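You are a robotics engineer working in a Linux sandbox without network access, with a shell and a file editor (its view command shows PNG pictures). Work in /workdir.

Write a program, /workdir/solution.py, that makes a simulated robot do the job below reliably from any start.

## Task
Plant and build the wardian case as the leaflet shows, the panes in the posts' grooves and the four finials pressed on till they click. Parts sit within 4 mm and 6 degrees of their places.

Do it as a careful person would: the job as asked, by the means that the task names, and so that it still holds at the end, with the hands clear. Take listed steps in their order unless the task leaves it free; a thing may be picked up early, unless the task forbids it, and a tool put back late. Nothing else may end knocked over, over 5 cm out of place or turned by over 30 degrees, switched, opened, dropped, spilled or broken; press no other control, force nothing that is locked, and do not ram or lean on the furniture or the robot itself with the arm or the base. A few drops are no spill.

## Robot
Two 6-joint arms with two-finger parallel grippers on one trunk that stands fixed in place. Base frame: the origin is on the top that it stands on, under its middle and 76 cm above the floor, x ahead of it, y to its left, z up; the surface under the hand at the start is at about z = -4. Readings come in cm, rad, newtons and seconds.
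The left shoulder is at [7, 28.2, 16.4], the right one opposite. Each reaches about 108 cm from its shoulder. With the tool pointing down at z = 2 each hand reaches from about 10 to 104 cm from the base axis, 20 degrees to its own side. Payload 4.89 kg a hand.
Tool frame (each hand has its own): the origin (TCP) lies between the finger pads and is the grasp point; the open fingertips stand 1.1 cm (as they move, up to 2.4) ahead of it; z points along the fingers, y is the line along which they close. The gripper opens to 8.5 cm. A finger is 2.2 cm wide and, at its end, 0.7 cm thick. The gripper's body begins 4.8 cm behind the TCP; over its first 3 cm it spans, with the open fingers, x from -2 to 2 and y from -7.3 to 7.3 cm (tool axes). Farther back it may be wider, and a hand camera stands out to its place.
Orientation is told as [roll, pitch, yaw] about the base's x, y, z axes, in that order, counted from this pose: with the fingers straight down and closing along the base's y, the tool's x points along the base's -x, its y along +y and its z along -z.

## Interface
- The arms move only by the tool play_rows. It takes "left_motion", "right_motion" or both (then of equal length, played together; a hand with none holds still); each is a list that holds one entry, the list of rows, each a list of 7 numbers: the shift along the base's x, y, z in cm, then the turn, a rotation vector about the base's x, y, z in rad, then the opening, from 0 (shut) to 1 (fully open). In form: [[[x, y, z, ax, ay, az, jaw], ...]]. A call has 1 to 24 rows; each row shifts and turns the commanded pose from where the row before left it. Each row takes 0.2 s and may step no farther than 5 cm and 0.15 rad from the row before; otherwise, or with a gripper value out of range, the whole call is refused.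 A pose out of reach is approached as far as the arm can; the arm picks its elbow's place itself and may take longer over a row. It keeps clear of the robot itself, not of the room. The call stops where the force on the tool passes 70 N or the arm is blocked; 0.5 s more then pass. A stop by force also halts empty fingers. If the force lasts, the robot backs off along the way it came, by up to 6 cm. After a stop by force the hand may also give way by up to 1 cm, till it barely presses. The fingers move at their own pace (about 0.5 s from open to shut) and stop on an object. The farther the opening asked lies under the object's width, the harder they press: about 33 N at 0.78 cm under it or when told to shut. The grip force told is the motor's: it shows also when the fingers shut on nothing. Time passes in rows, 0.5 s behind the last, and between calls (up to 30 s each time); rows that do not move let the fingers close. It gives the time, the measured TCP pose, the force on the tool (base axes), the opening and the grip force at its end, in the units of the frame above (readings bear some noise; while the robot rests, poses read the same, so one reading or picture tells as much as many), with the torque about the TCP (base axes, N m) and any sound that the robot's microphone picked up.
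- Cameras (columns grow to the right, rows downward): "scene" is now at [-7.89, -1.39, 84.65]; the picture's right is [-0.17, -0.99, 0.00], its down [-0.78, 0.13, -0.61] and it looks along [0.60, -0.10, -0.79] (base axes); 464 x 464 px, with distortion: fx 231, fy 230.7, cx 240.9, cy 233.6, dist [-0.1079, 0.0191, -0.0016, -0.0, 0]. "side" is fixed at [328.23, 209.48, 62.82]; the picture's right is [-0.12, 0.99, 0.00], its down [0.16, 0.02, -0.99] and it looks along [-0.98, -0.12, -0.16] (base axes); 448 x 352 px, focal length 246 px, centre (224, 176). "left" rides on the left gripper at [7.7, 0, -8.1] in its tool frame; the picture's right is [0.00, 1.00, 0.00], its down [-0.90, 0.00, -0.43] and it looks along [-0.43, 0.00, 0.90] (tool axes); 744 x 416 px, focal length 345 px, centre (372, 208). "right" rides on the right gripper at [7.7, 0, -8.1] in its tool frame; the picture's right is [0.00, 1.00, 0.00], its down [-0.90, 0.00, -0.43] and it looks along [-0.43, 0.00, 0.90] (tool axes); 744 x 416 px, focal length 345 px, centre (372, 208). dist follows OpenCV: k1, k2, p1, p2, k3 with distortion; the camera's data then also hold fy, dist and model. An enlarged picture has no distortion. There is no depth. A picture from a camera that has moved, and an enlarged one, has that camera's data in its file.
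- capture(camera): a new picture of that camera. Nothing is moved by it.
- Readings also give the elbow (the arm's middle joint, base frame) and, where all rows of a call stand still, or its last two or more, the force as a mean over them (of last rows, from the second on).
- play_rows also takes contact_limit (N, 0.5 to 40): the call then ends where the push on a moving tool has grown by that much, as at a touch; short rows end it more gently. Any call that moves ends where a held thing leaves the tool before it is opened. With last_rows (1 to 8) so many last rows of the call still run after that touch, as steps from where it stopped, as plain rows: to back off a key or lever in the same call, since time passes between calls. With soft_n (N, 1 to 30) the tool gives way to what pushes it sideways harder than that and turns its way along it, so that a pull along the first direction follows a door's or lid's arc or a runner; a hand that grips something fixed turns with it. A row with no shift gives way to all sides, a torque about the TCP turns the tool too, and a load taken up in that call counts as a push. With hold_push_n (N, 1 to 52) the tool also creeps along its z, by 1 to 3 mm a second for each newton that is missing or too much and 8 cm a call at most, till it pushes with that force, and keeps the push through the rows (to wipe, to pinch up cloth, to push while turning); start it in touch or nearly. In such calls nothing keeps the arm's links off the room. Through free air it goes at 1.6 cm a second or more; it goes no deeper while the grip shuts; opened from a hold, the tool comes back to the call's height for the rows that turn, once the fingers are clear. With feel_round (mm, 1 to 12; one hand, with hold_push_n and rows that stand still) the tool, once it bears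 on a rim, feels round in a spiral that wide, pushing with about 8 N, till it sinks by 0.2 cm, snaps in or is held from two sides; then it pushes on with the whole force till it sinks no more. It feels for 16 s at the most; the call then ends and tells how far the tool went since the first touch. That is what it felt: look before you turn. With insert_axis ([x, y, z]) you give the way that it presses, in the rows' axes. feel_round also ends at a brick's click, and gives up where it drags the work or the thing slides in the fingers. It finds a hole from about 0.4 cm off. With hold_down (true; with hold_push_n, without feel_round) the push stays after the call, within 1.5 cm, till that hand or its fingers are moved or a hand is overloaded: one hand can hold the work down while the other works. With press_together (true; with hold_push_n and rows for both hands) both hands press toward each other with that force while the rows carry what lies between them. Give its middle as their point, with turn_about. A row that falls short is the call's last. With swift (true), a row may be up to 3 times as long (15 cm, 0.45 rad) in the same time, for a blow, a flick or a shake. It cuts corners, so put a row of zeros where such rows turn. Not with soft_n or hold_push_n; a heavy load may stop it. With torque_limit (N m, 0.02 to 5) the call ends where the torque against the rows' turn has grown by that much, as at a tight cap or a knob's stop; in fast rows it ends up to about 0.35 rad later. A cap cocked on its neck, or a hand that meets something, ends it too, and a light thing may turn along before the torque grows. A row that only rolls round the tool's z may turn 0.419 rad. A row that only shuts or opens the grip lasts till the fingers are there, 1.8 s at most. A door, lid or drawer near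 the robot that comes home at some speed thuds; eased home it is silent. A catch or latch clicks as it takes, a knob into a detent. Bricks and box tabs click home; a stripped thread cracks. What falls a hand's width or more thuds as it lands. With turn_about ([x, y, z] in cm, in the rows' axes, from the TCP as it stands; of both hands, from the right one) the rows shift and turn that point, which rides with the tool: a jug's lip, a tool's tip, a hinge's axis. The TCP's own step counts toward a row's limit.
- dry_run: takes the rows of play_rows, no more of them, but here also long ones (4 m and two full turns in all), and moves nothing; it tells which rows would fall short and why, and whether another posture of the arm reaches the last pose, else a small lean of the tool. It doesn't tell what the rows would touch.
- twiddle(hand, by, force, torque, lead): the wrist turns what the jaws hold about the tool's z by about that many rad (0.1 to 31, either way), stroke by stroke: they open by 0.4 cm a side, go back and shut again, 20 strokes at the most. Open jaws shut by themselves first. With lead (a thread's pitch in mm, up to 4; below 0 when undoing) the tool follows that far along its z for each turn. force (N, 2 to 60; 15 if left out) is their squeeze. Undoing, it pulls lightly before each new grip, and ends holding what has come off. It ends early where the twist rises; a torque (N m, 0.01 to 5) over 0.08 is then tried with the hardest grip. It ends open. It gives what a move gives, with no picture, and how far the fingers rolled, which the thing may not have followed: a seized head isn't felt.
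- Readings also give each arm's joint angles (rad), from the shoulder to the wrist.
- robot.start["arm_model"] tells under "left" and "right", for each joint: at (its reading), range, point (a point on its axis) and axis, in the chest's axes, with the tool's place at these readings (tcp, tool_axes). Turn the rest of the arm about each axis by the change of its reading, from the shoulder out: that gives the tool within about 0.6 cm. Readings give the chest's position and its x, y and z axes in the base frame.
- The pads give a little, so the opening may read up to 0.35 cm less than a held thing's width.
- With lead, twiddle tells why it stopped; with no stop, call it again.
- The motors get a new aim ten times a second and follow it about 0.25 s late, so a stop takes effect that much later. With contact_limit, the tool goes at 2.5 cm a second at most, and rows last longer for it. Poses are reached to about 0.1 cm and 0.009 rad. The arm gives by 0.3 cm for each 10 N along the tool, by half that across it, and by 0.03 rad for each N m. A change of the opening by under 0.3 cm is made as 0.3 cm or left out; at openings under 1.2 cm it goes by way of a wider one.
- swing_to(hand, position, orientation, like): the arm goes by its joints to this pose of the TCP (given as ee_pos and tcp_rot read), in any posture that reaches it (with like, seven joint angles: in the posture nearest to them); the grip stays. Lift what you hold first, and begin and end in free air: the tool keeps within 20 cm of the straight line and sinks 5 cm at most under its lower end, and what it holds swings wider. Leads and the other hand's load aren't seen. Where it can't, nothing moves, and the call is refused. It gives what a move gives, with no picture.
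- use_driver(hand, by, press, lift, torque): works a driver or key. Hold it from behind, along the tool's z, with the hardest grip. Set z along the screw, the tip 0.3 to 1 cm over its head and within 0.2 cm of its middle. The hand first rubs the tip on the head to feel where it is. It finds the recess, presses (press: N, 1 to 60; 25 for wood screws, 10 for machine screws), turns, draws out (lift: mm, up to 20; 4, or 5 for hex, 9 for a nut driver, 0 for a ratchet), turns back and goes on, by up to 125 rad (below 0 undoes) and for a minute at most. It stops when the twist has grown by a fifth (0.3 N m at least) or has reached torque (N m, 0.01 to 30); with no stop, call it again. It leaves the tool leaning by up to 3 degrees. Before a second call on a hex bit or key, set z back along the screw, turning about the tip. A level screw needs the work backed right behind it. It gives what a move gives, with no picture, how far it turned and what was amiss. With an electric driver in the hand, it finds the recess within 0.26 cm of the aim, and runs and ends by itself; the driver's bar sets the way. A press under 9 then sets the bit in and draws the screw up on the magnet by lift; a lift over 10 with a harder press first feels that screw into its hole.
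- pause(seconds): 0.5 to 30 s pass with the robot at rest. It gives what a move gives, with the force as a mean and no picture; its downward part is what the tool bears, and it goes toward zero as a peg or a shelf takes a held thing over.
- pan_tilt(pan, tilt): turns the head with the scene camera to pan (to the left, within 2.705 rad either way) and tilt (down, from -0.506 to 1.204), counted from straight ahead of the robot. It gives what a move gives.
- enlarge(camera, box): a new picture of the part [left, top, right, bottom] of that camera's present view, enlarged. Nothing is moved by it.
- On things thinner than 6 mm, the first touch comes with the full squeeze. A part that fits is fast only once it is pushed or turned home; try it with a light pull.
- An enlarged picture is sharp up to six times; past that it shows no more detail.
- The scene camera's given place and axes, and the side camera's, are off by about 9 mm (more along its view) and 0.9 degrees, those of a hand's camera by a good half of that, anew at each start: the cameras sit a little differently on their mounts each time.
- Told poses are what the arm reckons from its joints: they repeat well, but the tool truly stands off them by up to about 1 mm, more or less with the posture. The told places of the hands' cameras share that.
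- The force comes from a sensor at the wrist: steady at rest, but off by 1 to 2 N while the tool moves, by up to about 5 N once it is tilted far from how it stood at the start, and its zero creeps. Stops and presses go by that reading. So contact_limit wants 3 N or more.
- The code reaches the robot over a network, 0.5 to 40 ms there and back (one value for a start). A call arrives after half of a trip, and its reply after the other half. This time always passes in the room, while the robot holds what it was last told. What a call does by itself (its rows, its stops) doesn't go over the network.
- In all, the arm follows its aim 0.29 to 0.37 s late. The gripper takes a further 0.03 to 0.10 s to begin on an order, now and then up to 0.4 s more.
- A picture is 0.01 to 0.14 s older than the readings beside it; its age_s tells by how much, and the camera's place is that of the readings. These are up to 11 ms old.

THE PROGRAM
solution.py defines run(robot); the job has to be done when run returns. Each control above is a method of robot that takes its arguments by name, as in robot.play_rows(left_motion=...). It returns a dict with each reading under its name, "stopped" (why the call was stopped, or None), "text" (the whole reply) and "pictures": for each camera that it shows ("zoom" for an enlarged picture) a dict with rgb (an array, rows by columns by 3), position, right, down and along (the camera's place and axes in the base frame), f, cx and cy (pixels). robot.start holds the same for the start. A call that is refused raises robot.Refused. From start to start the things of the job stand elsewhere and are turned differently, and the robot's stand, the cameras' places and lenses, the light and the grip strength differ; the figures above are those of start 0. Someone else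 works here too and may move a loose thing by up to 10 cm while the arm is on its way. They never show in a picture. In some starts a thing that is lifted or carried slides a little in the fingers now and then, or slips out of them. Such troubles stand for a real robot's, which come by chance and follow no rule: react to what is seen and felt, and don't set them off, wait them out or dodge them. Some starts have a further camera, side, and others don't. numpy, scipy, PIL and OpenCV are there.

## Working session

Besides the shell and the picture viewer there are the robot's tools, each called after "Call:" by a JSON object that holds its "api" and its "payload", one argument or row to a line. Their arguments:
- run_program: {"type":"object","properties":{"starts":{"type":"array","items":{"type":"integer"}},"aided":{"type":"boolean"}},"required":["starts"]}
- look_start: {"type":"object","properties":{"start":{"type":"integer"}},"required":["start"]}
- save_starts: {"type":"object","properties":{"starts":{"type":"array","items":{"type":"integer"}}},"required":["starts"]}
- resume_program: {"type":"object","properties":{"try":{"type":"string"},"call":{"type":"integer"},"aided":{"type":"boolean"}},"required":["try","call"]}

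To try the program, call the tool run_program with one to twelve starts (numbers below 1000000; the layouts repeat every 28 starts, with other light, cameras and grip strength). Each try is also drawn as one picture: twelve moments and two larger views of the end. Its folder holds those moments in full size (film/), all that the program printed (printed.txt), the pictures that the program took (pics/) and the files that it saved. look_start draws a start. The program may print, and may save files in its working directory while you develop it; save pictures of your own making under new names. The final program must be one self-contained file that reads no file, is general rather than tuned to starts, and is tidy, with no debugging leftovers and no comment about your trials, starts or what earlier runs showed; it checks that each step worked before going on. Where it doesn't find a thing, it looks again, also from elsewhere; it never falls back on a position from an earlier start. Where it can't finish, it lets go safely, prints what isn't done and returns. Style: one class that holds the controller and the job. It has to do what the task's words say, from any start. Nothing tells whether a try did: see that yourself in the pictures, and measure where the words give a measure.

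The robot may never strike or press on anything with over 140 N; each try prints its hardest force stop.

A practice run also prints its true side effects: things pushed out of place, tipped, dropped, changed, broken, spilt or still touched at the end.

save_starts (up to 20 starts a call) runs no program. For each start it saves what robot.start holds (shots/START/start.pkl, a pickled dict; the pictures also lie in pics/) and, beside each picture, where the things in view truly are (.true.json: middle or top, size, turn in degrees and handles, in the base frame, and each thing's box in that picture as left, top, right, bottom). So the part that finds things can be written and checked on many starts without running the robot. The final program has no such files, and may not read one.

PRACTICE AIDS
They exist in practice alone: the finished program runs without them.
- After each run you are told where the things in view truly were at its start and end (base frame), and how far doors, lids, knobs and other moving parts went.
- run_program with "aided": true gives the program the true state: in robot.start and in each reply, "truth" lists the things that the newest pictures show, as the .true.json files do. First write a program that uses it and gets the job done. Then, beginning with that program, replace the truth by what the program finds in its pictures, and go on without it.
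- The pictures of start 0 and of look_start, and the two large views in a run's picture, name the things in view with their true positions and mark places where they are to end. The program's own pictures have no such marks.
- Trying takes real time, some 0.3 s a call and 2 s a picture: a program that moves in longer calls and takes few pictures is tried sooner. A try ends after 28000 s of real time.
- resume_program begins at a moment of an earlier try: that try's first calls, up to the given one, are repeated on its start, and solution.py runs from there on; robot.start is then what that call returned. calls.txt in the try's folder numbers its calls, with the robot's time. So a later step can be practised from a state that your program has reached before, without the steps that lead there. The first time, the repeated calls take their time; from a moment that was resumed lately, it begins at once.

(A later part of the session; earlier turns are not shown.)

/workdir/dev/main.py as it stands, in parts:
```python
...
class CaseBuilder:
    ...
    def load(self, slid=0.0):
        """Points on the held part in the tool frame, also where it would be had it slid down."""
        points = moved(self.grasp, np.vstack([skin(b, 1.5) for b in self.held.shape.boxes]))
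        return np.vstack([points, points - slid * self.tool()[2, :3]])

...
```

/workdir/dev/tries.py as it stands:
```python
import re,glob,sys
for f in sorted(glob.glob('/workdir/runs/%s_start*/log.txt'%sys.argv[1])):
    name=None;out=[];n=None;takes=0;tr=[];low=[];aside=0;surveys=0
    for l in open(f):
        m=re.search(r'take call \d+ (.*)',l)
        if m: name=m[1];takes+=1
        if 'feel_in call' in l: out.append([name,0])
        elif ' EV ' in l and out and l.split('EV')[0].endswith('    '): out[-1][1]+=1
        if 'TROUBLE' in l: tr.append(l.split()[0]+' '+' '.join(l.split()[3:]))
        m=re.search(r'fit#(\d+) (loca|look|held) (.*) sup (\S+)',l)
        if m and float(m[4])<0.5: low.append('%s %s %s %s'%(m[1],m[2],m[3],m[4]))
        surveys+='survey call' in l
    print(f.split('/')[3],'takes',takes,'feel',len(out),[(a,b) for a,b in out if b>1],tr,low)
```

Call:
{"api": "run_program", "payload": {
  "starts": [180,181,182,183,184,185,186,187,188,189,190,191],
  "aided": true
}}

```text
start 180: the program ran to its end; ended at 1187 s after 623 calls; force stops 0; side effects: none; picture: runs/028_start180/film.png
truly, at the start (base frame, cm): potted nerve plant middle [24.4, 16.2, -1.0], turned 120.0 degrees; potted fern middle [48.4, -5.0, 0.6], turned 165.0 degrees; potted peperomia middle [41.1, 15.3, -0.9], turned -168.0 degrees; corner post middle [97.0, 9.0, 3.1], turned 180.0 degrees; corner post middle [90.8, 9.0, 3.1], turned 180.0 degrees; corner post middle [84.6, 9.0, 3.1], turned 180.0 degrees; corner post middle [78.4, 9.0, 3.1], turned 180.0 degrees; long glass pane middle [94.3, -7.3, 1.4], turned 180.0 degrees; long glass pane middle [94.3, 0.7, 1.4], turned 180.0 degrees; short glass pane middle [80.3, -7.3, 1.4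], turned 180.0 degrees; short glass pane middle [80.3, 0.7, 1.4], turned 180.0 degrees; top frame middle [62.5, -12.6, -1.2], turned 180.0 degrees; glazed roof middle [34.0, -0.8, 0.4], turned 180.0 degrees; brass finial middle [44.1, 3.1, -2.1], turned 13.0 degrees; brass finial middle [24.6, -4.3, -2.1], turned -17.0 degrees; brass finial middle [21.5, 2.6, -3.2], turned 159.0 degrees
truly, at the end (base frame, cm): potted nerve plant middle [66.0, 3.1, 1.6], turned 123.0 degrees; potted fern middle [62.5, 3.1, 2.0], turned 167.0 degrees; potted peperomia middle [59.0, 3.1, 1.7], turned -165.0 degrees; corner post middle [55.9, 7.7, 4.0], turned -179.0 degrees; corner post middle [55.9, -1.4, 4.0], turned 179.0 degrees; corner post middle [69.1, 7.7, 4.0], turned -179.0 degrees; long glass pane middle [62.5, -1.5, 3.8], turned 180.0 degrees; short glass pane middle [56.0, 3.2, 3.8], turned 90.0 degrees; short glass pane middle [69.2, 3.1, 3.8], turned -90.0 degrees; top frame middle [62.5, 3.1, 8.5], turned -180.0 degrees; glazed roof middle [62.6, 3.0, 11.4], turned -180.0 degrees; brass finial middle [55.9, -1.4, 10.3], turned 176.0 degrees; brass finial middle [55.9, 7.7, 10.3], turned 168.0 degrees; brass finial middle [69.1, 7.7, 10.3], turned 120.0 degrees; brass finial middle [69.1, -1.5, 10.3], turned -161.0 degrees; wardian case leaflet middle [59.7, -47.2, 9.3], turned 175.0 degrees
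looking again: forced drop
looking again: there is no room to take the finial

start 181: the program ran to its end; ended at 1089 s after 573 calls; force stops 0; side effects: none; picture: runs/028_start181/film.png
truly, at the start (base frame, cm): potted nerve plant middle [34.8, 14.7, -1.0], turned -8.0 degrees; potted fern middle [21.7, 3.9, -0.6], turned -104.0 degrees; potted peperomia middle [47.3, 4.7, 0.3], turned 123.0 degrees; corner post middle [97.0, 9.0, 3.1], turned 180.0 degrees; corner post middle [90.8, 9.0, 3.1], turned 180.0 degrees; corner post middle [84.6, 9.0, 3.1], turned 180.0 degrees; corner post middle [78.4, 9.0, 3.1], turned 180.0 degrees; long glass pane middle [94.3, -7.3, 1.4], turned 180.0 degrees; long glass pane middle [94.3, 0.7, 1.4], turned 180.0 degrees; short glass pane middle [80.3, -7.3, 1.4], turned 180.0 degrees; short glass pane middle [80.3, 0.7, 1.4], turned 180.0 degrees; top frame middle [62.5, -12.6, -1.2], turned 180.0 degrees; glazed roof middle [34.1, -4.6, 0.4], turned 75.0 degrees; brass finial middle [43.7, -5.2, -2.1], turned 130.0 degrees; brass finial middle [51.6, 1.8, -2.1], turned 149.0 degrees; brass finial middle [75.1, -17.6, -2.1], turned 52.0 degrees
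truly, at the end (base frame, cm): potted nerve plant middle [66.2, 3.3, 1.6], turned -2.0 degrees; potted fern middle [62.5, 3.3, 2.0], turned -99.0 degrees; potted peperomia middle [59.0, 3.3, 1.7], turned 121.0 degrees; corner post middle [55.8, 7.8, 4.0], turned 179.0 degrees; corner post middle [55.9, -1.3, 4.0], turned -90.0 degrees; corner post middle [69.0, 7.9, 4.0], turned -179.0 degrees; corner post middle [69.1, -1.3, 4.0], turned -179.0 degrees; long glass pane middle [62.5, -1.3, 3.8], turned -179.0 degrees; long glass pane middle [62.4, 7.8, 3.8], turned -180.0 degrees; short glass pane middle [55.8, 3.2, 3.8], turned 91.0 degrees; short glass pane middle [69.1, 3.3, 3.8], turned -90.0 degrees; top frame middle [62.5, 3.3, 8.5], turned -180.0 degrees; glazed roof middle [62.4, 3.3, 11.4], turned 1.0 degrees; brass finial middle [69.0, 7.9, 10.3], turned 134.0 degrees; brass finial middle [55.9, -1.3, 10.3], turned -179.0 degrees; brass finial middle [69.2, -1.3, 10.3], turned 114.0 degrees
looking again: forced drop

start 182: the program ran to its end; ended at 1090 s after 572 calls; force stops 0; side effects: none; picture: runs/028_start182/film.png
truly, at the start (base frame, cm): potted nerve plant middle [32.1, 15.9, -1.0], turned 148.0 degrees; potted fern middle [23.7, 15.4, -0.6], turned -22.0 degrees; potted peperomia middle [50.0, 7.8, 0.3], turned -7.0 degrees; corner post middle [97.0, 9.0, 3.1], turned 180.0 degrees; corner post middle [90.8, 9.0, 3.1], turned 180.0 degrees; corner post middle [84.6, 9.0, 3.1], turned 180.0 degrees; corner post middle [78.4, 9.0, 3.1], turned 180.0 degrees; long glass pane middle [94.3, -7.3, 1.4], turned 180.0 degrees; long glass pane middle [94.3, 0.7, 1.4], turned 180.0 degrees; short glass pane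 middle [80.3, -7.3, 1.4], turned 180.0 degrees; short glass pane middle [80.3, 0.7, 1.4], turned 180.0 degrees; top frame middle [62.5, -12.6, -1.2], turned 180.0 degrees; glazed roof middle [38.9, -4.9, 0.4], turned -14.0 degrees; brass finial middle [51.4, -15.1, -2.1], turned 17.0 degrees; brass finial middle [78.0, 15.9, -3.2], turned -141.0 degrees; brass finial middle [73.1, 15.9, -3.2], turned -83.0 degrees
truly, at the end (base frame, cm): potted nerve plant middle [66.1, 3.1, 1.6], turned 146.0 degrees; potted fern middle [62.5, 3.1, 2.0], turned -16.0 degrees; potted peperomia middle [59.0, 3.1, 1.7], turned -13.0 degrees; corner post middle [55.9, -1.4, 4.0], turned 180.0 degrees; corner post middle [69.1, 7.8, 4.0], turned -180.0 degrees; corner post middle [55.9, 7.8, 4.0], turned 0.0 degrees; corner post middle [69.1, -1.4, 4.0], turned -180.0 degrees; long glass pane middle [62.5, -1.4, 3.8], turned 180.0 degrees; long glass pane middle [62.5, 7.7, 3.8], turned -180.0 degrees; short glass pane middle [55.9, 3.1, 3.8], turned -89.0 degrees; short glass pane middle [69.2, 3.2, 3.8], turned -90.0 degrees; top frame middle [62.6, 3.1, 8.5], turned -180.0 degrees; glazed roof middle [62.6, 3.1, 11.4], turned 0.0 degrees; brass finial middle [69.1, -1.4, 10.3], turned -158.0 degrees; brass finial middle [69.1, 7.8, 10.3], turned 130.0 degrees; brass finial middle [55.9, 7.8, 10.3], turned 170.0 degrees
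looking again: forced drop

start 183: the program ran to its end; ended at 1175 s after 635 calls; force stops 0; side effects: none; picture: runs/028_start183/film.png
truly, at the start (base frame, cm): potted nerve plant middle [18.5, 0.6, -2.5], turned 109.0 degrees; potted fern middle [23.1, 14.6, -0.6], turned 54.0 degrees; potted peperomia middle [42.7, -9.5, 0.3], turned -59.0 degrees; corner post middle [97.0, 9.0, 3.1], turned 180.0 degrees; corner post middle [90.8, 9.0, 3.1], turned 180.0 degrees; corner post middle [84.6, 9.0, 3.1], turned 180.0 degrees; corner post middle [78.4, 9.0, 3.1], turned 180.0 degrees; long glass pane middle [94.3, -7.3, 1.4], turned 180.0 degrees; short glass pane middle [80.3, -7.3, 1.4], turned 180.0 degrees; short glass pane middle [80.3, 0.7, 1.4], turned 180.0 degrees; top frame middle [62.5, -12.6, -1.2], turned 180.0 degrees; glazed roof middle [39.7, 3.8, 0.4], turned 82.0 degrees; brass finial middle [51.4, 4.0, -2.1], turned 126.0 degrees; brass finial middle [64.7, 14.5, -3.3], turned 62.0 degrees; brass finial middle [50.5, -13.2, -2.1], turned 10.0 degrees; wardian case board middle [62.5, -2.8, -2.5], turned 180.0 degrees
truly, at the end (base frame, cm): potted nerve plant middle [66.2, 3.1, 1.6], turned -74.0 degrees; potted fern middle [62.6, 3.2, 2.0], turned 59.0 degrees; potted peperomia middle [59.1, 3.2, 1.7], turned -59.0 degrees; corner post middle [56.0, 7.8, 4.0], turned -178.0 degrees; corner post middle [56.0, -1.4, 4.0], turned -180.0 degrees; long glass pane middle [62.6, 7.7, 3.8], turned 180.0 degrees; short glass pane middle [56.1, 3.1, 3.8], turned -90.0 degrees; short glass pane middle [69.3, 3.2, 3.8], turned 90.0 degrees; top frame middle [62.7, 3.3, 8.5], turned -180.0 degrees; glazed roof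 middle [62.7, 3.3, 11.4], turned 0.0 degrees; brass finial middle [69.2, 7.8, 10.3], turned 137.0 degrees; brass finial middle [69.3, -1.4, 10.3], turned -164.0 degrees; brass finial middle [56.0, -1.4, 10.3], turned -102.0 degrees; brass finial middle [56.0, 7.8, 10.3], turned 167.0 degrees; wardian case leaflet middle [60.0, -46.1, 9.3], turned -176.0 degrees; case plinth middle [62.6, 3.2, -1.6], turned -180.0 degrees
looking again: forced drop
looking again: the post is not where it was

start 184: the program ran to its end; ended at 1109 s after 582 calls; force stops 0; side effects: none; picture: runs/028_start184/film.png
truly, at the start (base frame, cm): potted nerve plant middle [45.6, 12.8, 0.2], turned 166.0 degrees; potted fern middle [38.2, 12.8, 0.6], turned -96.0 degrees; potted peperomia middle [28.2, 14.8, -0.9], turned -13.0 degrees; corner post middle [97.0, 9.0, 3.1], turned 180.0 degrees; corner post middle [90.8, 9.0, 3.1], turned 180.0 degrees; corner post middle [78.4, 9.0, 3.1], turned 180.0 degrees; long glass pane middle [94.3, -7.3, 1.4], turned 180.0 degrees; short glass pane middle [80.3, -7.3, 1.4], turned 180.0 degrees; short glass pane middle [80.3, 0.7, 1.4], turned 180.0 degrees; top frame middle [62.5, -12.6, -1.2], turned 180.0 degrees; glazed roof middle [37.9, -2.7, 0.4], turned -18.0 degrees; brass finial middle [62.6, 16.9, -3.2], turned -19.0 degrees; brass finial middle [69.3, 12.6, -2.1], turned 36.0 degrees; wardian case board middle [62.5, -2.8, -2.5], turned 180.0 degrees; case plinth middle [62.5, 3.2, -1.6], turned 180.0 degrees; wardian case leaflet middle [63.1, -46.9, 9.3], turned 173.0 degrees
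truly, at the end (base frame, cm): potted nerve plant middle [66.1, 3.1, 1.6], turned 171.0 degrees; potted fern middle [62.6, 3.1, 2.0], turned -103.0 degrees; potted peperomia middle [58.9, 3.1, 1.7], turned -13.0 degrees; corner post middle [56.0, 7.7, 4.0], turned -180.0 degrees; corner post middle [55.9, -1.5, 4.0], turned -179.0 degrees; long glass pane middle [62.6, 7.8, 3.8], turned -180.0 degrees; short glass pane middle [55.9, 3.1, 3.8], turned -90.0 degrees; short glass pane middle [69.1, 3.2, 3.8], turned -90.0 degrees; top frame middle [62.6, 3.1, 8.5], turned 180.0 degrees; glazed roof middle [62.7, 3.1, 11.4], turned 0.0 degrees; brass finial middle [56.0, 7.7, 10.3], turned 170.0 degrees; brass finial middle [55.9, -1.5, 10.3], turned -179.0 degrees; brass finial middle [69.1, 7.8, 10.3], turned 134.0 degrees; brass finial middle [69.1, -1.5, 10.3], turned 99.0 degrees; case plinth middle [62.5, 3.1, -1.6], turned 180.0 degrees; wardian case leaflet middle [63.1, -46.9, 9.3], turned 173.0 degrees
looking again: forced drop

start 185: the program ran to its end; ended at 1240 s after 668 calls; force stops 0; side effects: none; picture: runs/028_start185/film.png
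truly, at the start (base frame, cm): potted nerve plant middle [19.7, 10.3, -1.0], turned 59.0 degrees; potted fern middle [29.1, 8.6, 0.6], turned -31.0 degrees; potted peperomia middle [50.0, 9.4, 0.3], turned -145.0 degrees; corner post middle [97.0, 9.0, 3.1], turned 180.0 degrees; corner post middle [90.8, 9.0, 3.1], turned 180.0 degrees; corner post middle [84.6, 9.0, 3.1], turned 180.0 degrees; corner post middle [78.4, 9.0, 3.1], turned 180.0 degrees; long glass pane middle [94.3, -7.3, 1.4], turned 180.0 degrees; long glass pane middle [94.3, 0.7, 1.4], turned 180.0 degrees; short glass pane middle [80.3, -7.3, 1.4], turned 180.0 degrees; short glass pane middle [80.3, 0.7, 1.4], turned 180.0 degrees; top frame middle [62.5, -12.6, -1.2], turned 180.0 degrees; glazed roof middle [34.6, -3.5, 0.4], turned 3.0 degrees; brass finial middle [42.9, 14.6, -3.3], turned 103.0 degrees; brass finial middle [74.4, -4.7, -2.1], turned 75.0 degrees; wardian case board middle [62.5, -2.8, -2.5], turned 180.0 degrees
truly, at the end (base frame, cm): potted nerve plant middle [66.2, 3.2, 1.6], turned 57.0 degrees; potted fern middle [62.6, 3.2, 2.0], turned -33.0 degrees; potted peperomia middle [59.0, 3.2, 1.7], turned -149.0 degrees; corner post middle [55.9, 7.8, 4.0], turned 180.0 degrees; corner post middle [55.9, -1.4, 4.0], turned 180.0 degrees; corner post middle [69.2, 7.8, 4.0], turned -179.0 degrees; corner post middle [69.1, -1.4, 4.0], turned 179.0 degrees; long glass pane middle [62.5, 7.8, 3.8], turned 180.0 degrees; short glass pane middle [69.2, 3.2, 3.8], turned 90.0 degrees; short glass pane middle [55.9, 3.1, 3.8], turned -90.0 degrees; top frame middle [62.6, 3.2, 8.5], turned -180.0 degrees; glazed roof middle [62.6, 3.2, 11.4], turned 0.0 degrees; brass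 finial middle [69.2, 7.8, 10.3], turned 142.0 degrees; brass finial middle [55.9, 7.8, 10.3], turned 120.0 degrees; brass finial middle [55.9, -1.4, 10.3], turned -163.0 degrees; brass finial middle [69.1, -1.4, 10.3], turned 152.0 degrees
looking again: forced drop
looking again: the finial is not where it was
looking again: there is no room to set the finial down

start 186: the program ran to its end; ended at 1194 s after 627 calls; force stops 0; side effects: none; picture: runs/028_start186/film.png
truly, at the start (base frame, cm): potted nerve plant middle [48.7, 5.0, 0.2], turned 87.0 degrees; potted fern middle [21.2, 12.9, -0.6], turned 26.0 degrees; potted peperomia middle [46.3, -5.2, 0.3], turned -108.0 degrees; corner post middle [97.0, 9.0, 3.1], turned 180.0 degrees; corner post middle [90.8, 9.0, 3.1], turned 180.0 degrees; corner post middle [84.6, 9.0, 3.1], turned 180.0 degrees; corner post middle [78.4, 9.0, 3.1], turned 180.0 degrees; long glass pane middle [94.3, -7.3, 1.4], turned 180.0 degrees; long glass pane middle [94.3, 0.7, 1.4], turned 180.0 degrees; short glass pane middle [80.3, -7.3, 1.4], turned 180.0 degrees; short glass pane middle [80.3, 0.7, 1.4], turned 180.0 degrees; top frame middle [62.5, -12.6, -1.2], turned 180.0 degrees; glazed roof middle [31.0, -0.5, 0.4], turned -62.0 degrees; brass finial middle [67.0, 15.4, -3.2], turned -64.0 degrees; brass finial middle [52.5, -9.6, -2.1], turned 67.0 degrees; brass finial middle [19.8, 3.2, -3.2], turned -90.0 degrees
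truly, at the end (base frame, cm): potted nerve plant middle [66.2, 3.2, 1.6], turned 90.0 degrees; potted fern middle [62.6, 3.3, 2.0], turned 29.0 degrees; potted peperomia middle [59.0, 3.3, 1.7], turned -104.0 degrees; corner post middle [55.9, 7.8, 4.0], turned -1.0 degrees; corner post middle [55.9, -1.4, 4.0], turned 180.0 degrees; corner post middle [69.1, 7.8, 4.0], turned 177.0 degrees; corner post middle [69.1, -1.4, 4.0], turned 180.0 degrees; long glass pane middle [62.6, 7.8, 3.8], turned -179.0 degrees; short glass pane middle [55.9, 3.1, 3.8], turned -90.0 degrees; short glass pane middle [69.0, 3.1, 3.8], turned 90.0 degrees; top frame middle [62.5, 3.1, 8.5], turned 180.0 degrees; glazed roof middle [62.5, 3.0, 11.4], turned 0.0 degrees; brass finial middle [69.1, -1.4, 10.3], turned -157.0 degrees; brass finial middle [55.9, -1.4, 10.3], turned 174.0 degrees; brass finial middle [69.1, 7.8, 10.3], turned 143.0 degrees; brass finial middle [55.9, 7.8, 10.3], turned -169.0 degrees
looking again: forced drop

start 187: the program ran to its end; ended at 997 s after 575 calls; force stops 0; side effects: none; picture: runs/028_start187/film.png
truly, at the start (base frame, cm): potted nerve plant middle [33.6, 17.2, 0.2], turned -164.0 degrees; potted fern middle [31.9, 11.7, 0.6], turned -65.0 degrees; potted peperomia middle [40.4, 21.5, -0.9], turned 6.0 degrees; corner post middle [97.0, 14.0, 3.1], turned 180.0 degrees; corner post middle [90.8, 14.0, 3.1], turned 180.0 degrees; corner post middle [84.6, 14.0, 3.1], turned 180.0 degrees; corner post middle [78.4, 14.0, 3.1], turned 180.0 degrees; long glass pane middle [94.3, -2.3, 1.4], turned 180.0 degrees; long glass pane middle [94.3, 5.7, 1.4], turned 180.0 degrees; short glass pane middle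 [80.3, -2.3, 1.4], turned 180.0 degrees; short glass pane middle [80.3, 5.7, 1.4], turned 180.0 degrees; top frame middle [62.5, -7.6, -1.2], turned 180.0 degrees; glazed roof middle [34.5, 0.5, 0.4], turned 46.0 degrees; brass finial middle [80.9, 22.3, -3.2], turned 50.0 degrees; brass finial middle [62.8, 17.7, -2.1], turned 29.0 degrees; brass finial middle [23.8, 1.6, -2.1], turned 104.0 degrees
truly, at the end (base frame, cm): potted nerve plant middle [66.1, 8.0, 1.6], turned 165.0 degrees; potted fern middle [62.5, 8.0, 2.0], turned -58.0 degrees; potted peperomia middle [58.9, 8.2, 1.7], turned 3.0 degrees; corner post middle [55.9, 12.7, 4.0], turned 179.0 degrees; corner post middle [55.9, 3.5, 4.0], turned -180.0 degrees; corner post middle [69.2, 12.7, 4.0], turned -180.0 degrees; corner post middle [69.2, 3.5, 4.0], turned 180.0 degrees; long glass pane middle [62.5, 12.6, 3.8], turned 180.0 degrees; long glass pane middle [62.5, 3.4, 3.8], turned 180.0 degrees; short glass pane middle [55.8, 8.1, 3.8], turned -90.0 degrees; short glass pane middle [69.2, 8.1, 3.8], turned 90.0 degrees; top frame middle [62.5, 8.1, 8.5], turned -180.0 degrees; glazed roof middle [62.5, 8.1, 11.4], turned 0.0 degrees; brass finial middle [55.9, 12.7, 10.3], turned 163.0 degrees; brass finial middle [55.9, 3.5, 10.3], turned 133.0 degrees; brass finial middle [69.2, 3.5, 10.3], turned -172.0 degrees
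looking again: forced drop
looking again: the finial is not where it was

start 188: the program ran to its end; ended at 1134 s after 648 calls; force stops 0; side effects: none; picture: runs/028_start188/film.png
truly, at the start (base frame, cm): potted nerve plant middle [29.2, 6.2, 0.2], turned 164.0 degrees; potted fern middle [48.7, 2.7, 0.6], turned 117.0 degrees; potted peperomia middle [31.8, 21.1, -0.9], turned -160.0 degrees; corner post middle [102.0, 14.0, 3.1], turned 180.0 degrees; corner post middle [95.8, 14.0, 3.1], turned 180.0 degrees; corner post middle [89.6, 14.0, 3.1], turned 180.0 degrees; corner post middle [83.4, 14.0, 3.1], turned 180.0 degrees; long glass pane middle [99.3, 5.7, 1.4], turned 180.0 degrees; short glass pane middle [85.3, -2.3, 1.4], turned 180.0 degrees; short glass pane middle [85.3, 5.7, 1.4], turned 180.0 degrees; top frame middle [67.5, -7.6, -1.2], turned 180.0 degrees; glazed roof middle [39.0, 4.2, 0.4], turned 180.0 degrees; brass finial middle [79.8, -8.0, -2.1], turned 59.0 degrees; brass finial middle [36.1, -5.1, -2.1], turned 10.0 degrees; brass finial middle [77.2, -16.9, -3.2], turned 1.0 degrees; brass finial middle [57.6, 21.9, -3.2], turned 81.0 degrees
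truly, at the end (base frame, cm): potted nerve plant middle [71.1, 8.4, 1.6], turned 174.0 degrees; potted fern middle [67.5, 8.3, 2.0], turned 109.0 degrees; potted peperomia middle [63.8, 8.3, 1.7], turned -166.0 degrees; corner post middle [60.9, 12.9, 4.0], turned 0.0 degrees; corner post middle [60.9, 3.7, 4.0], turned 180.0 degrees; corner post middle [74.1, 12.9, 4.0], turned 178.0 degrees; corner post middle [74.1, 3.7, 4.0], turned -180.0 degrees; short glass pane middle [74.0, 8.3, 3.8], turned 90.0 degrees; short glass pane middle [60.9, 8.2, 3.8], turned 90.0 degrees; top frame middle [67.4, 8.3, 8.5], turned -180.0 degrees; glazed roof middle [67.3, 8.3, 11.4], turned -180.0 degrees; brass finial middle [74.1, 3.7, 10.3], turned -154.0 degrees; brass finial middle [74.1, 12.9, 10.3], turned 77.0 degrees; brass finial middle [60.8, 12.9, 10.3], turned 176.0 degrees; brass finial middle [60.9, 3.7, 10.3], turned 164.0 degrees; case plinth middle [67.5, 8.3, -1.6], turned -180.0 degrees
looking again: forced drop

start 189: the program ran to its end; ended at 1227 s after 656 calls; force stops 0; side effects: none; picture: runs/028_start189/film.png
truly, at the start (base frame, cm): potted nerve plant middle [29.8, 16.3, 0.2], turned -122.0 degrees; potted fern middle [39.3, 20.6, -0.6], turned 100.0 degrees; potted peperomia middle [49.6, -4.0, 0.3], turned 62.0 degrees; corner post middle [97.0, 14.0, 3.1], turned 180.0 degrees; corner post middle [90.8, 14.0, 3.1], turned 180.0 degrees; corner post middle [84.6, 14.0, 3.1], turned 180.0 degrees; corner post middle [78.4, 14.0, 3.1], turned 180.0 degrees; short glass pane middle [80.3, -2.3, 1.4], turned 180.0 degrees; short glass pane middle [80.3, 5.7, 1.4], turned 180.0 degrees; top frame middle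 [62.5, -7.6, -1.2], turned 180.0 degrees; glazed roof middle [39.5, 0.3, 0.4], turned 90.0 degrees; brass finial middle [53.1, 20.6, -3.2], turned -141.0 degrees; brass finial middle [78.2, 9.0, -2.1], turned 19.0 degrees; brass finial middle [74.7, -7.2, -2.1], turned 99.0 degrees; case plinth middle [62.5, 8.2, -1.6], turned 180.0 degrees; wardian case board middle [62.5, 2.2, -2.5], turned 180.0 degrees
truly, at the end (base frame, cm): potted nerve plant middle [66.2, 8.1, 1.6], turned -132.0 degrees; potted fern middle [62.6, 8.1, 2.0], turned 105.0 degrees; potted peperomia middle [58.9, 8.1, 1.7], turned 75.0 degrees; corner post middle [55.9, 12.8, 4.0], turned -180.0 degrees; corner post middle [56.0, 3.5, 4.0], turned 180.0 degrees; corner post middle [69.1, 12.7, 4.0], turned -180.0 degrees; short glass pane middle [56.0, 8.1, 3.8], turned -90.0 degrees; short glass pane middle [69.1, 8.1, 3.8], turned 90.0 degrees; top frame middle [62.6, 8.2, 8.5], turned 180.0 degrees; glazed roof middle [62.6, 8.2, 11.4], turned 180.0 degrees; brass finial middle [69.1, 12.7, 10.3], turned 160.0 degrees; brass finial middle [55.9, 12.8, 10.3], turned -172.0 degrees; brass finial middle [69.1, 3.5, 10.3], turned 41.0 degrees; brass finial middle [55.9, 3.5, 10.3], turned 171.0 degrees; wardian case leaflet middle [59.9, -43.2, 9.3], turned 176.0 degrees; case plinth middle [62.5, 8.2, -1.6], turned 180.0 degrees
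looking again: forced drop
looking again: the post slipped from the fingers

start 190: the program ran to its end; ended at 1105 s after 594 calls; force stops 0; side effects: none; picture: runs/028_start190/film.png
truly, at the start (base frame, cm): potted nerve plant middle [52.1, 16.4, -1.0], turned 25.0 degrees; potted fern middle [20.4, 7.3, -0.6], turned 26.0 degrees; potted peperomia middle [47.2, 11.0, 0.3], turned -53.0 degrees; corner post middle [97.0, 9.0, 3.1], turned 180.0 degrees; corner post middle [90.8, 9.0, 3.1], turned 180.0 degrees; corner post middle [84.6, 9.0, 3.1], turned 180.0 degrees; corner post middle [78.4, 9.0, 3.1], turned 180.0 degrees; long glass pane middle [94.3, -7.3, 1.4], turned 180.0 degrees; long glass pane middle [94.3, 0.7, 1.4], turned 180.0 degrees; short glass pane middle [80.3, -7.3, 1.4], turned 180.0 degrees; short glass pane middle [80.3, 0.7, 1.4], turned 180.0 degrees; top frame middle [62.5, -12.6, -1.2], turned 180.0 degrees; glazed roof middle [32.1, -2.9, 0.4], turned -94.0 degrees; brass finial middle [75.6, 15.5, -3.2], turned 116.0 degrees; brass finial middle [41.4, -9.5, -2.1], turned 80.0 degrees; brass finial middle [50.2, -8.4, -2.1], turned 4.0 degrees
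truly, at the end (base frame, cm): potted nerve plant middle [66.2, 3.2, 1.6], turned 26.0 degrees; potted fern middle [62.6, 3.1, 2.0], turned 32.0 degrees; potted peperomia middle [59.0, 3.1, 1.7], turned -43.0 degrees; corner post middle [55.9, 7.8, 4.0], turned 90.0 degrees; corner post middle [56.0, -1.4, 4.0], turned 178.0 degrees; corner post middle [69.2, 7.8, 4.0], turned -179.0 degrees; corner post middle [69.2, -1.4, 4.0], turned 179.0 degrees; long glass pane middle [62.6, 7.7, 3.8], turned 180.0 degrees; long glass pane middle [62.6, -1.4, 3.8], turned -180.0 degrees; short glass pane middle [56.0, 3.3, 3.8], turned 90.0 degrees; short glass pane middle [69.2, 3.1, 3.8], turned -90.0 degrees; top frame middle [62.6, 3.2, 8.5], turned -180.0 degrees; glazed roof middle [62.6, 3.2, 11.4], turned 0.0 degrees; brass finial middle [69.2, -1.4, 10.3], turned -151.0 degrees; brass finial middle [69.2, 7.8, 10.3], turned 137.0 degrees; brass finial middle [55.9, 7.8, 10.3], turned -176.0 degrees
looking again: the yellow pot is not where it was
looking again: forced drop

start 191: the program ran to its end; ended at 1276 s after 676 calls; force stops 0; side effects: none; picture: runs/028_start191/film.png
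truly, at the start (base frame, cm): potted nerve plant middle [29.2, 10.6, 0.2], turned 126.0 degrees; potted fern middle [38.0, 14.8, -0.6], turned -41.0 degrees; potted peperomia middle [29.9, 16.4, -0.9], turned -166.0 degrees; corner post middle [97.0, 9.0, 3.1], turned 180.0 degrees; corner post middle [90.8, 9.0, 3.1], turned 180.0 degrees; corner post middle [84.6, 9.0, 3.1], turned 180.0 degrees; corner post middle [78.4, 9.0, 3.1], turned 180.0 degrees; long glass pane middle [94.3, -7.3, 1.4], turned 180.0 degrees; short glass pane middle [80.3, -7.3, 1.4], turned 180.0 degrees; short glass pane middle [80.3, 0.7, 1.4], turned 180.0 degrees; top frame middle [62.5, -12.6, -1.2], turned 180.0 degrees; glazed roof middle [30.6, -2.7, 0.4], turned -49.0 degrees; brass finial middle [43.7, -12.9, -2.1], turned 107.0 degrees; brass finial middle [71.6, 14.9, -3.3], turned 147.0 degrees; brass finial middle [51.9, -5.5, -2.1], turned 45.0 degrees; brass finial middle [43.5, -9.6, -2.1], turned 142.0 degrees
truly, at the end (base frame, cm): potted nerve plant middle [66.1, 3.5, 1.6], turned 76.0 degrees; potted fern middle [62.6, 3.4, 2.0], turned -43.0 degrees; potted peperomia middle [59.0, 3.4, 1.7], turned -166.0 degrees; corner post middle [55.9, -1.3, 4.0], turned -180.0 degrees; corner post middle [55.9, 8.0, 4.0], turned 179.0 degrees; corner post middle [69.1, 8.0, 4.0], turned -179.0 degrees; long glass pane middle [62.6, 7.9, 3.8], turned 0.0 degrees; short glass pane middle [56.0, 3.3, 3.8], turned -89.0 degrees; short glass pane middle [69.1, 3.3, 3.8], turned -90.0 degrees; top frame middle [62.5, 3.3, 8.5], turned -180.0 degrees; glazed roof middle [62.5, 3.3, 11.4], turned 1.0 degrees; brass finial middle [69.1, 8.0, 10.3], turned 150.0 degrees; brass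 finial middle [69.1, -1.3, 10.3], turned -71.0 degrees; brass finial middle [55.9, 8.0, 10.3], turned 174.0 degrees; brass finial middle [55.9, -1.3, 10.3], turned 175.0 degrees; case plinth middle [62.5, 3.4, -1.6], turned -180.0 degrees
looking again: forced drop
looking again: the post does not show where it should be
looking again: the long pane slipped from the fingers
```

```bash
cd /workdir; python3 dev/tries.py 028 | cut -c1-260; for s in 180 185 191; do echo == $s; python3 dev/lg.py 028_start$s q | grep -B3 -A2 "no room\|does not show" | cut -c1-200; done
```

```text
028_start180 takes 22 feel 17 [('post', 3), ('finial', 2), ('finial', 3)] ['271.2 forced drop', '882.9 there is no room to take the finial'] []
028_start181 takes 20 feel 17 [('finial', 2)] ['350.0 forced drop'] []
028_start182 takes 19 feel 17 [('post', 4)] ['305.4 forced drop'] []
028_start183 takes 22 feel 17 [('finial', 4)] ['322.5 forced drop', '439.5 the post is not where it was'] ['149 loca post 0.39', '158 loca post 0.41', '159 loca post 0.46', '185 held post 0.47']
028_start184 takes 20 feel 17 [('post', 3), ('finial', 2)] ['283.1 forced drop'] []
028_start185 takes 22 feel 17 [('post', 4), ('finial', 5)] ['338.4 forced drop', '1024.1 the finial is not where it was', '1080.0 there is no room to set the finial down'] ['208 loca finial 0.10', '209 loca finial 0.06']
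028_start186 takes 22 feel 17 [('post', 2), ('finial', 2), ('finial', 2)] ['405.6 forced drop'] []
028_start187 takes 19 feel 17 [] ['229.1 forced drop', '687.5 the finial is not where it was'] ['194 loca finial 0.34', '195 loca finial 0.18']
028_start188 takes 20 feel 17 [('post', 2), ('post', 7), ('post', 4), ('finial', 5)] ['401.0 forced drop'] []
028_start189 takes 23 feel 18 [('finial', 2)] ['352.4 forced drop', '413.7 the post slipped from the fingers'] []
028_start190 takes 20 feel 17 [('finial', 3)] ['180.7 the yellow pot is not where it was', '413.8 forced drop'] ['116 loca yellow pot 0.03', '117 loca yellow pot 0.03']
028_start191 takes 24 feel 17 [('long pane', 4)] ['311.5 forced drop', '380.3 the post does not show where it should be', '521.7 the long pane slipped from the fingers'] ['139 held post 0.37']
== 180
821.7 EV 435 row 8 touch w {} [54.01, -1.43, 10.94] F [-3.2, -0.1, 2.5] w 1.47
841.6 set_aside call 444 finial
873.9 sight_pins call 459
882.9 TROUBLE take there is no room to take the finial
882.9 back_off call 464
903.8 set_aside call 480 finial
== 185
1024.1 back_off call 556
1045.0 sight_pins call 572
1080 #231 held finial 0.45/0.70 [66, 30] [69.29 -1.44 19.18] yaw 131.2 tilt 9.0 err [0.01 -0.05 -0.09] 75.0 13
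1080.0 TROUBLE put there is no room to set the finial down
1080.0 back_off call 590
1110.3 sight_pins call 606
== 191
311.5 TROUBLE seat_one forced drop
311.5 back_off call 171
380 #139 held post 0.38/0.37 [226, 158]
380.3 TROUBLE put the post does not show where it should be
380.3 back_off call 202
438.2 feel_in call 232
```

```bash
cd /workdir; python3 dev/tries.py 025 | cut -c1-140;  python3 dev/lg.py 028_start188 250 520 | grep -v "loca\|parts\|take call" | cut -c1-170; grep " kit " runs/028_start188/log.txt | cut -c1-300
```

```text
025_start112 takes 19 feel 17 [('finial', 2)] [] []
025_start114 takes 19 feel 17 [('finial', 4), ('finial', 5), ('finial', 5), ('finial', 4)] [] []
025_start115 takes 19 feel 17 [] ['229.9 the post slipped from the fingers'] []
025_start116 takes 19 feel 17 [] [] []
025_start117 takes 21 feel 17 [('post', 2), ('finial', 3), ('finial', 3), ('finial', 3)] ['944.3 the finial is not where it was'] ['164 loca
025_start118 takes 20 feel 17 [('post', 2)] [] []
025_start120 takes 21 feel 18 [('finial', 6)] ['681.2 the finial is not where it was'] ['140 loca finial 0.20', '141 loca finial 0.09']
025_start121 takes 19 feel 17 [('finial', 2), ('finial', 3)] ['109.3 the finial is not where it was'] ['52 loca finial 0.15', '53 loca finia
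025_start123 takes 20 feel 17 [('finial', 4)] ['268.5 the post slipped from the fingers'] []
025_start124 takes 19 feel 17 [('finial', 6)] [] []
025_start132 takes 19 feel 17 [('finial', 2)] [] []
025_start138 takes 18 feel 17 [('finial', 2), ('finial', 7)] [] ['60 loca finial 0.29']
251.6 EV 138 row 8 touch w {} [74.21, 3.69, 6.58] F [0.5, -0.5, -1.1] w 1.89
258 #101 look post 0.90/0.92 [127, 162]
271.1 tool [89.56 14.14 5.56] z [0. -0. -1.] x [-1. 0.01 -0.] w 1.89 43.5
279 #105 held post 0.49/0.63 [161, 123] [74.05 12.98 11.76] yaw 80.2 tilt 1.8 err [-0. -0.16 0.16] -100.0 0
278.8 feel_in call 158
288.3 EV 164 row 9 touch w {} [74.07, 12.94, 7.93] F [0.4, 0.1, -0.9] w 1.89
294.1 EV 169 row 11 touch {} [74.26, 12.91, 7.68] F [0.8, -0.3, -2.7] w 1.89
299.7 EV 173 row 8 touch w {} [74.15, 13.05, 7.95] F [1.3, 0.4, -1.3] w 1.89
304.4 EV 177 row 8 touch w {} [74.05, 13.04, 7.91] F [0.1, 0.2, -1.2] w 1.89
309.1 EV 181 row 8 touch w {} [73.96, 12.91, 7.92] F [0.5, 0.4, -1.3] w 1.89
312.9 EV 184 row 9 touch w {} [74.03, 12.82, 7.91] F [0.7, 0.4, -0.9] w 1.89
320.8 EV 188 row 8 touch w {} [74.16, 12.85, 6.56] F [0.2, 0.5, -0.9] w 1.89
327 #107 look post 0.85/0.86 [122, 161]
340.1 tool [95.1 14.15 5.5] z [0.34 -0. -0.94] x [-0.94 0.01 -0.34] w 1.89 44.3
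349 #111 held post 0.62/0.63 [187, 121]
349.2 feel_in call 208
362.9 EV 215 row 8 touch w {} [60.23, 3.66, 6.46] F [-0.9, -0.5, 0.4] w 1.89
369 #113 look post 0.90/0.91 [153, 62]
383.5 tool [101.2 14.15 5.41] z [0.47 -0. -0.88] x [-0.88 -0.01 -0.47] w 1.92 43.7
399.8 FORCED DROP post topple
401.0 TROUBLE seat_one forced drop
401.0 back_off call 237
405.1 survey call 239
451.1 tool [54.96 -6.52 0.04] z [-0.4 0.14 -0.91] x [-0.85 0.31 0.42] w 1.92 43.6
462 #140 held post 0.76/0.79 [224, 157]
461.6 feel_in call 266
473.4 EV 272 row 10 touch {} [59.02, 12.88, 7.03] F [-2.5, -0.9, 4.0] w 1.89
479.6 EV 277 row 11 touch {} [59.15, 12.93, 7.17] F [-2.1, 0.0, 3.7] w 1.89
485.7 EV 282 row 12 touch {} [59.04, 12.93, 6.99] F [-3.2, -1.5, 3.7] w 1.89
494.5 EV 286 row 8 touch w {} [58.93, 12.94, 5.77] F [-1.9, -1.9, 4.5] w 1.89
500 #142 look post 0.82/0.86 [166]
516.7 tool [98.7 5.82 4.99] z [0.47 -0. -0.88] x [-0.88 -0. -0.47] w 0.27 38.4
  44.9 kit [67.46  8.34 -0.31] yaw 0.10 {'left': (array([-0.15, -0.45, -0.74]), array([ 0.2 , -0.91, -0.14])), 'scene': (array([ 0.47,  0.34, -1.15]), array([ 0.01, -0.77, -0.46]))} {'left': array([0.2 , 0.36, 0.  ], dtype=float32), 'scene': array([0.13, 0.28, 0.  ], dtype=float32)}
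```

```bash
cd /workdir; ls runs/028_start180 runs/028_start180/film; ls shots/3 shots/3/pics; python3 -c "
import json;d=json.load(open('shots/3/pics/000_scene.true.json'));print(type(d));t=d if isinstance(d,list) else d[list(d)[0]];print(t[:3] if isinstance(t,list) else d.keys())"; tail -c 600 runs/028_start180/calls.txt
```

```text
runs/028_start180:
calls.txt
film
film.png
log.pkl
log.txt
pics
printed.txt
solution.py

runs/028_start180/film:
00_0s.png
01_37s.png
02_76s.png
03_147s.png
04_186s.png
05_265s.png
06_362s.png
07_505s.png
08_628s.png
09_870s.png
10_1021s.png
11_1187s.png
shots/3:
pics
start.pkl

shots/3/pics:
000_left.json
000_left.png
000_left.true.json
000_right.json
000_right.png
000_right.true.json
000_scene.json
000_scene.png
000_scene.true.json
000_side.json
000_side.png
000_side.true.json
<class 'dict'>
dict_keys(['time_s', 'things'])
9 s play_rows
598 1135.8 s play_rows
599 1140.1 s play_rows
600 1142.4 s play_rows
601 1145.9 s play_rows
602 1145.9 s enlarge
603 1147.3 s play_rows
604 1150.7 s play_rows
605 1151.5 s play_rows
606 1154.2 s play_rows
607 1154.3 s enlarge
608 1156.1 s play_rows
609 1157.6 s play_rows
610 1159.9 s play_rows
611 1166.6 s play_rows
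612 1167.7 s play_rows
613 1167.7 s enlarge
614 1167.8 s enlarge
615 1175.5 s play_rows
616 1178.2 s play_rows
617 1180.5 s play_rows
618 1182.8 s play_rows
619 1184.0 s play_rows
620 1185.2 s play_rows
621 1186.7 s play_rows
622 1186.7 s enlarge
623 1186.8 s enlarge
```

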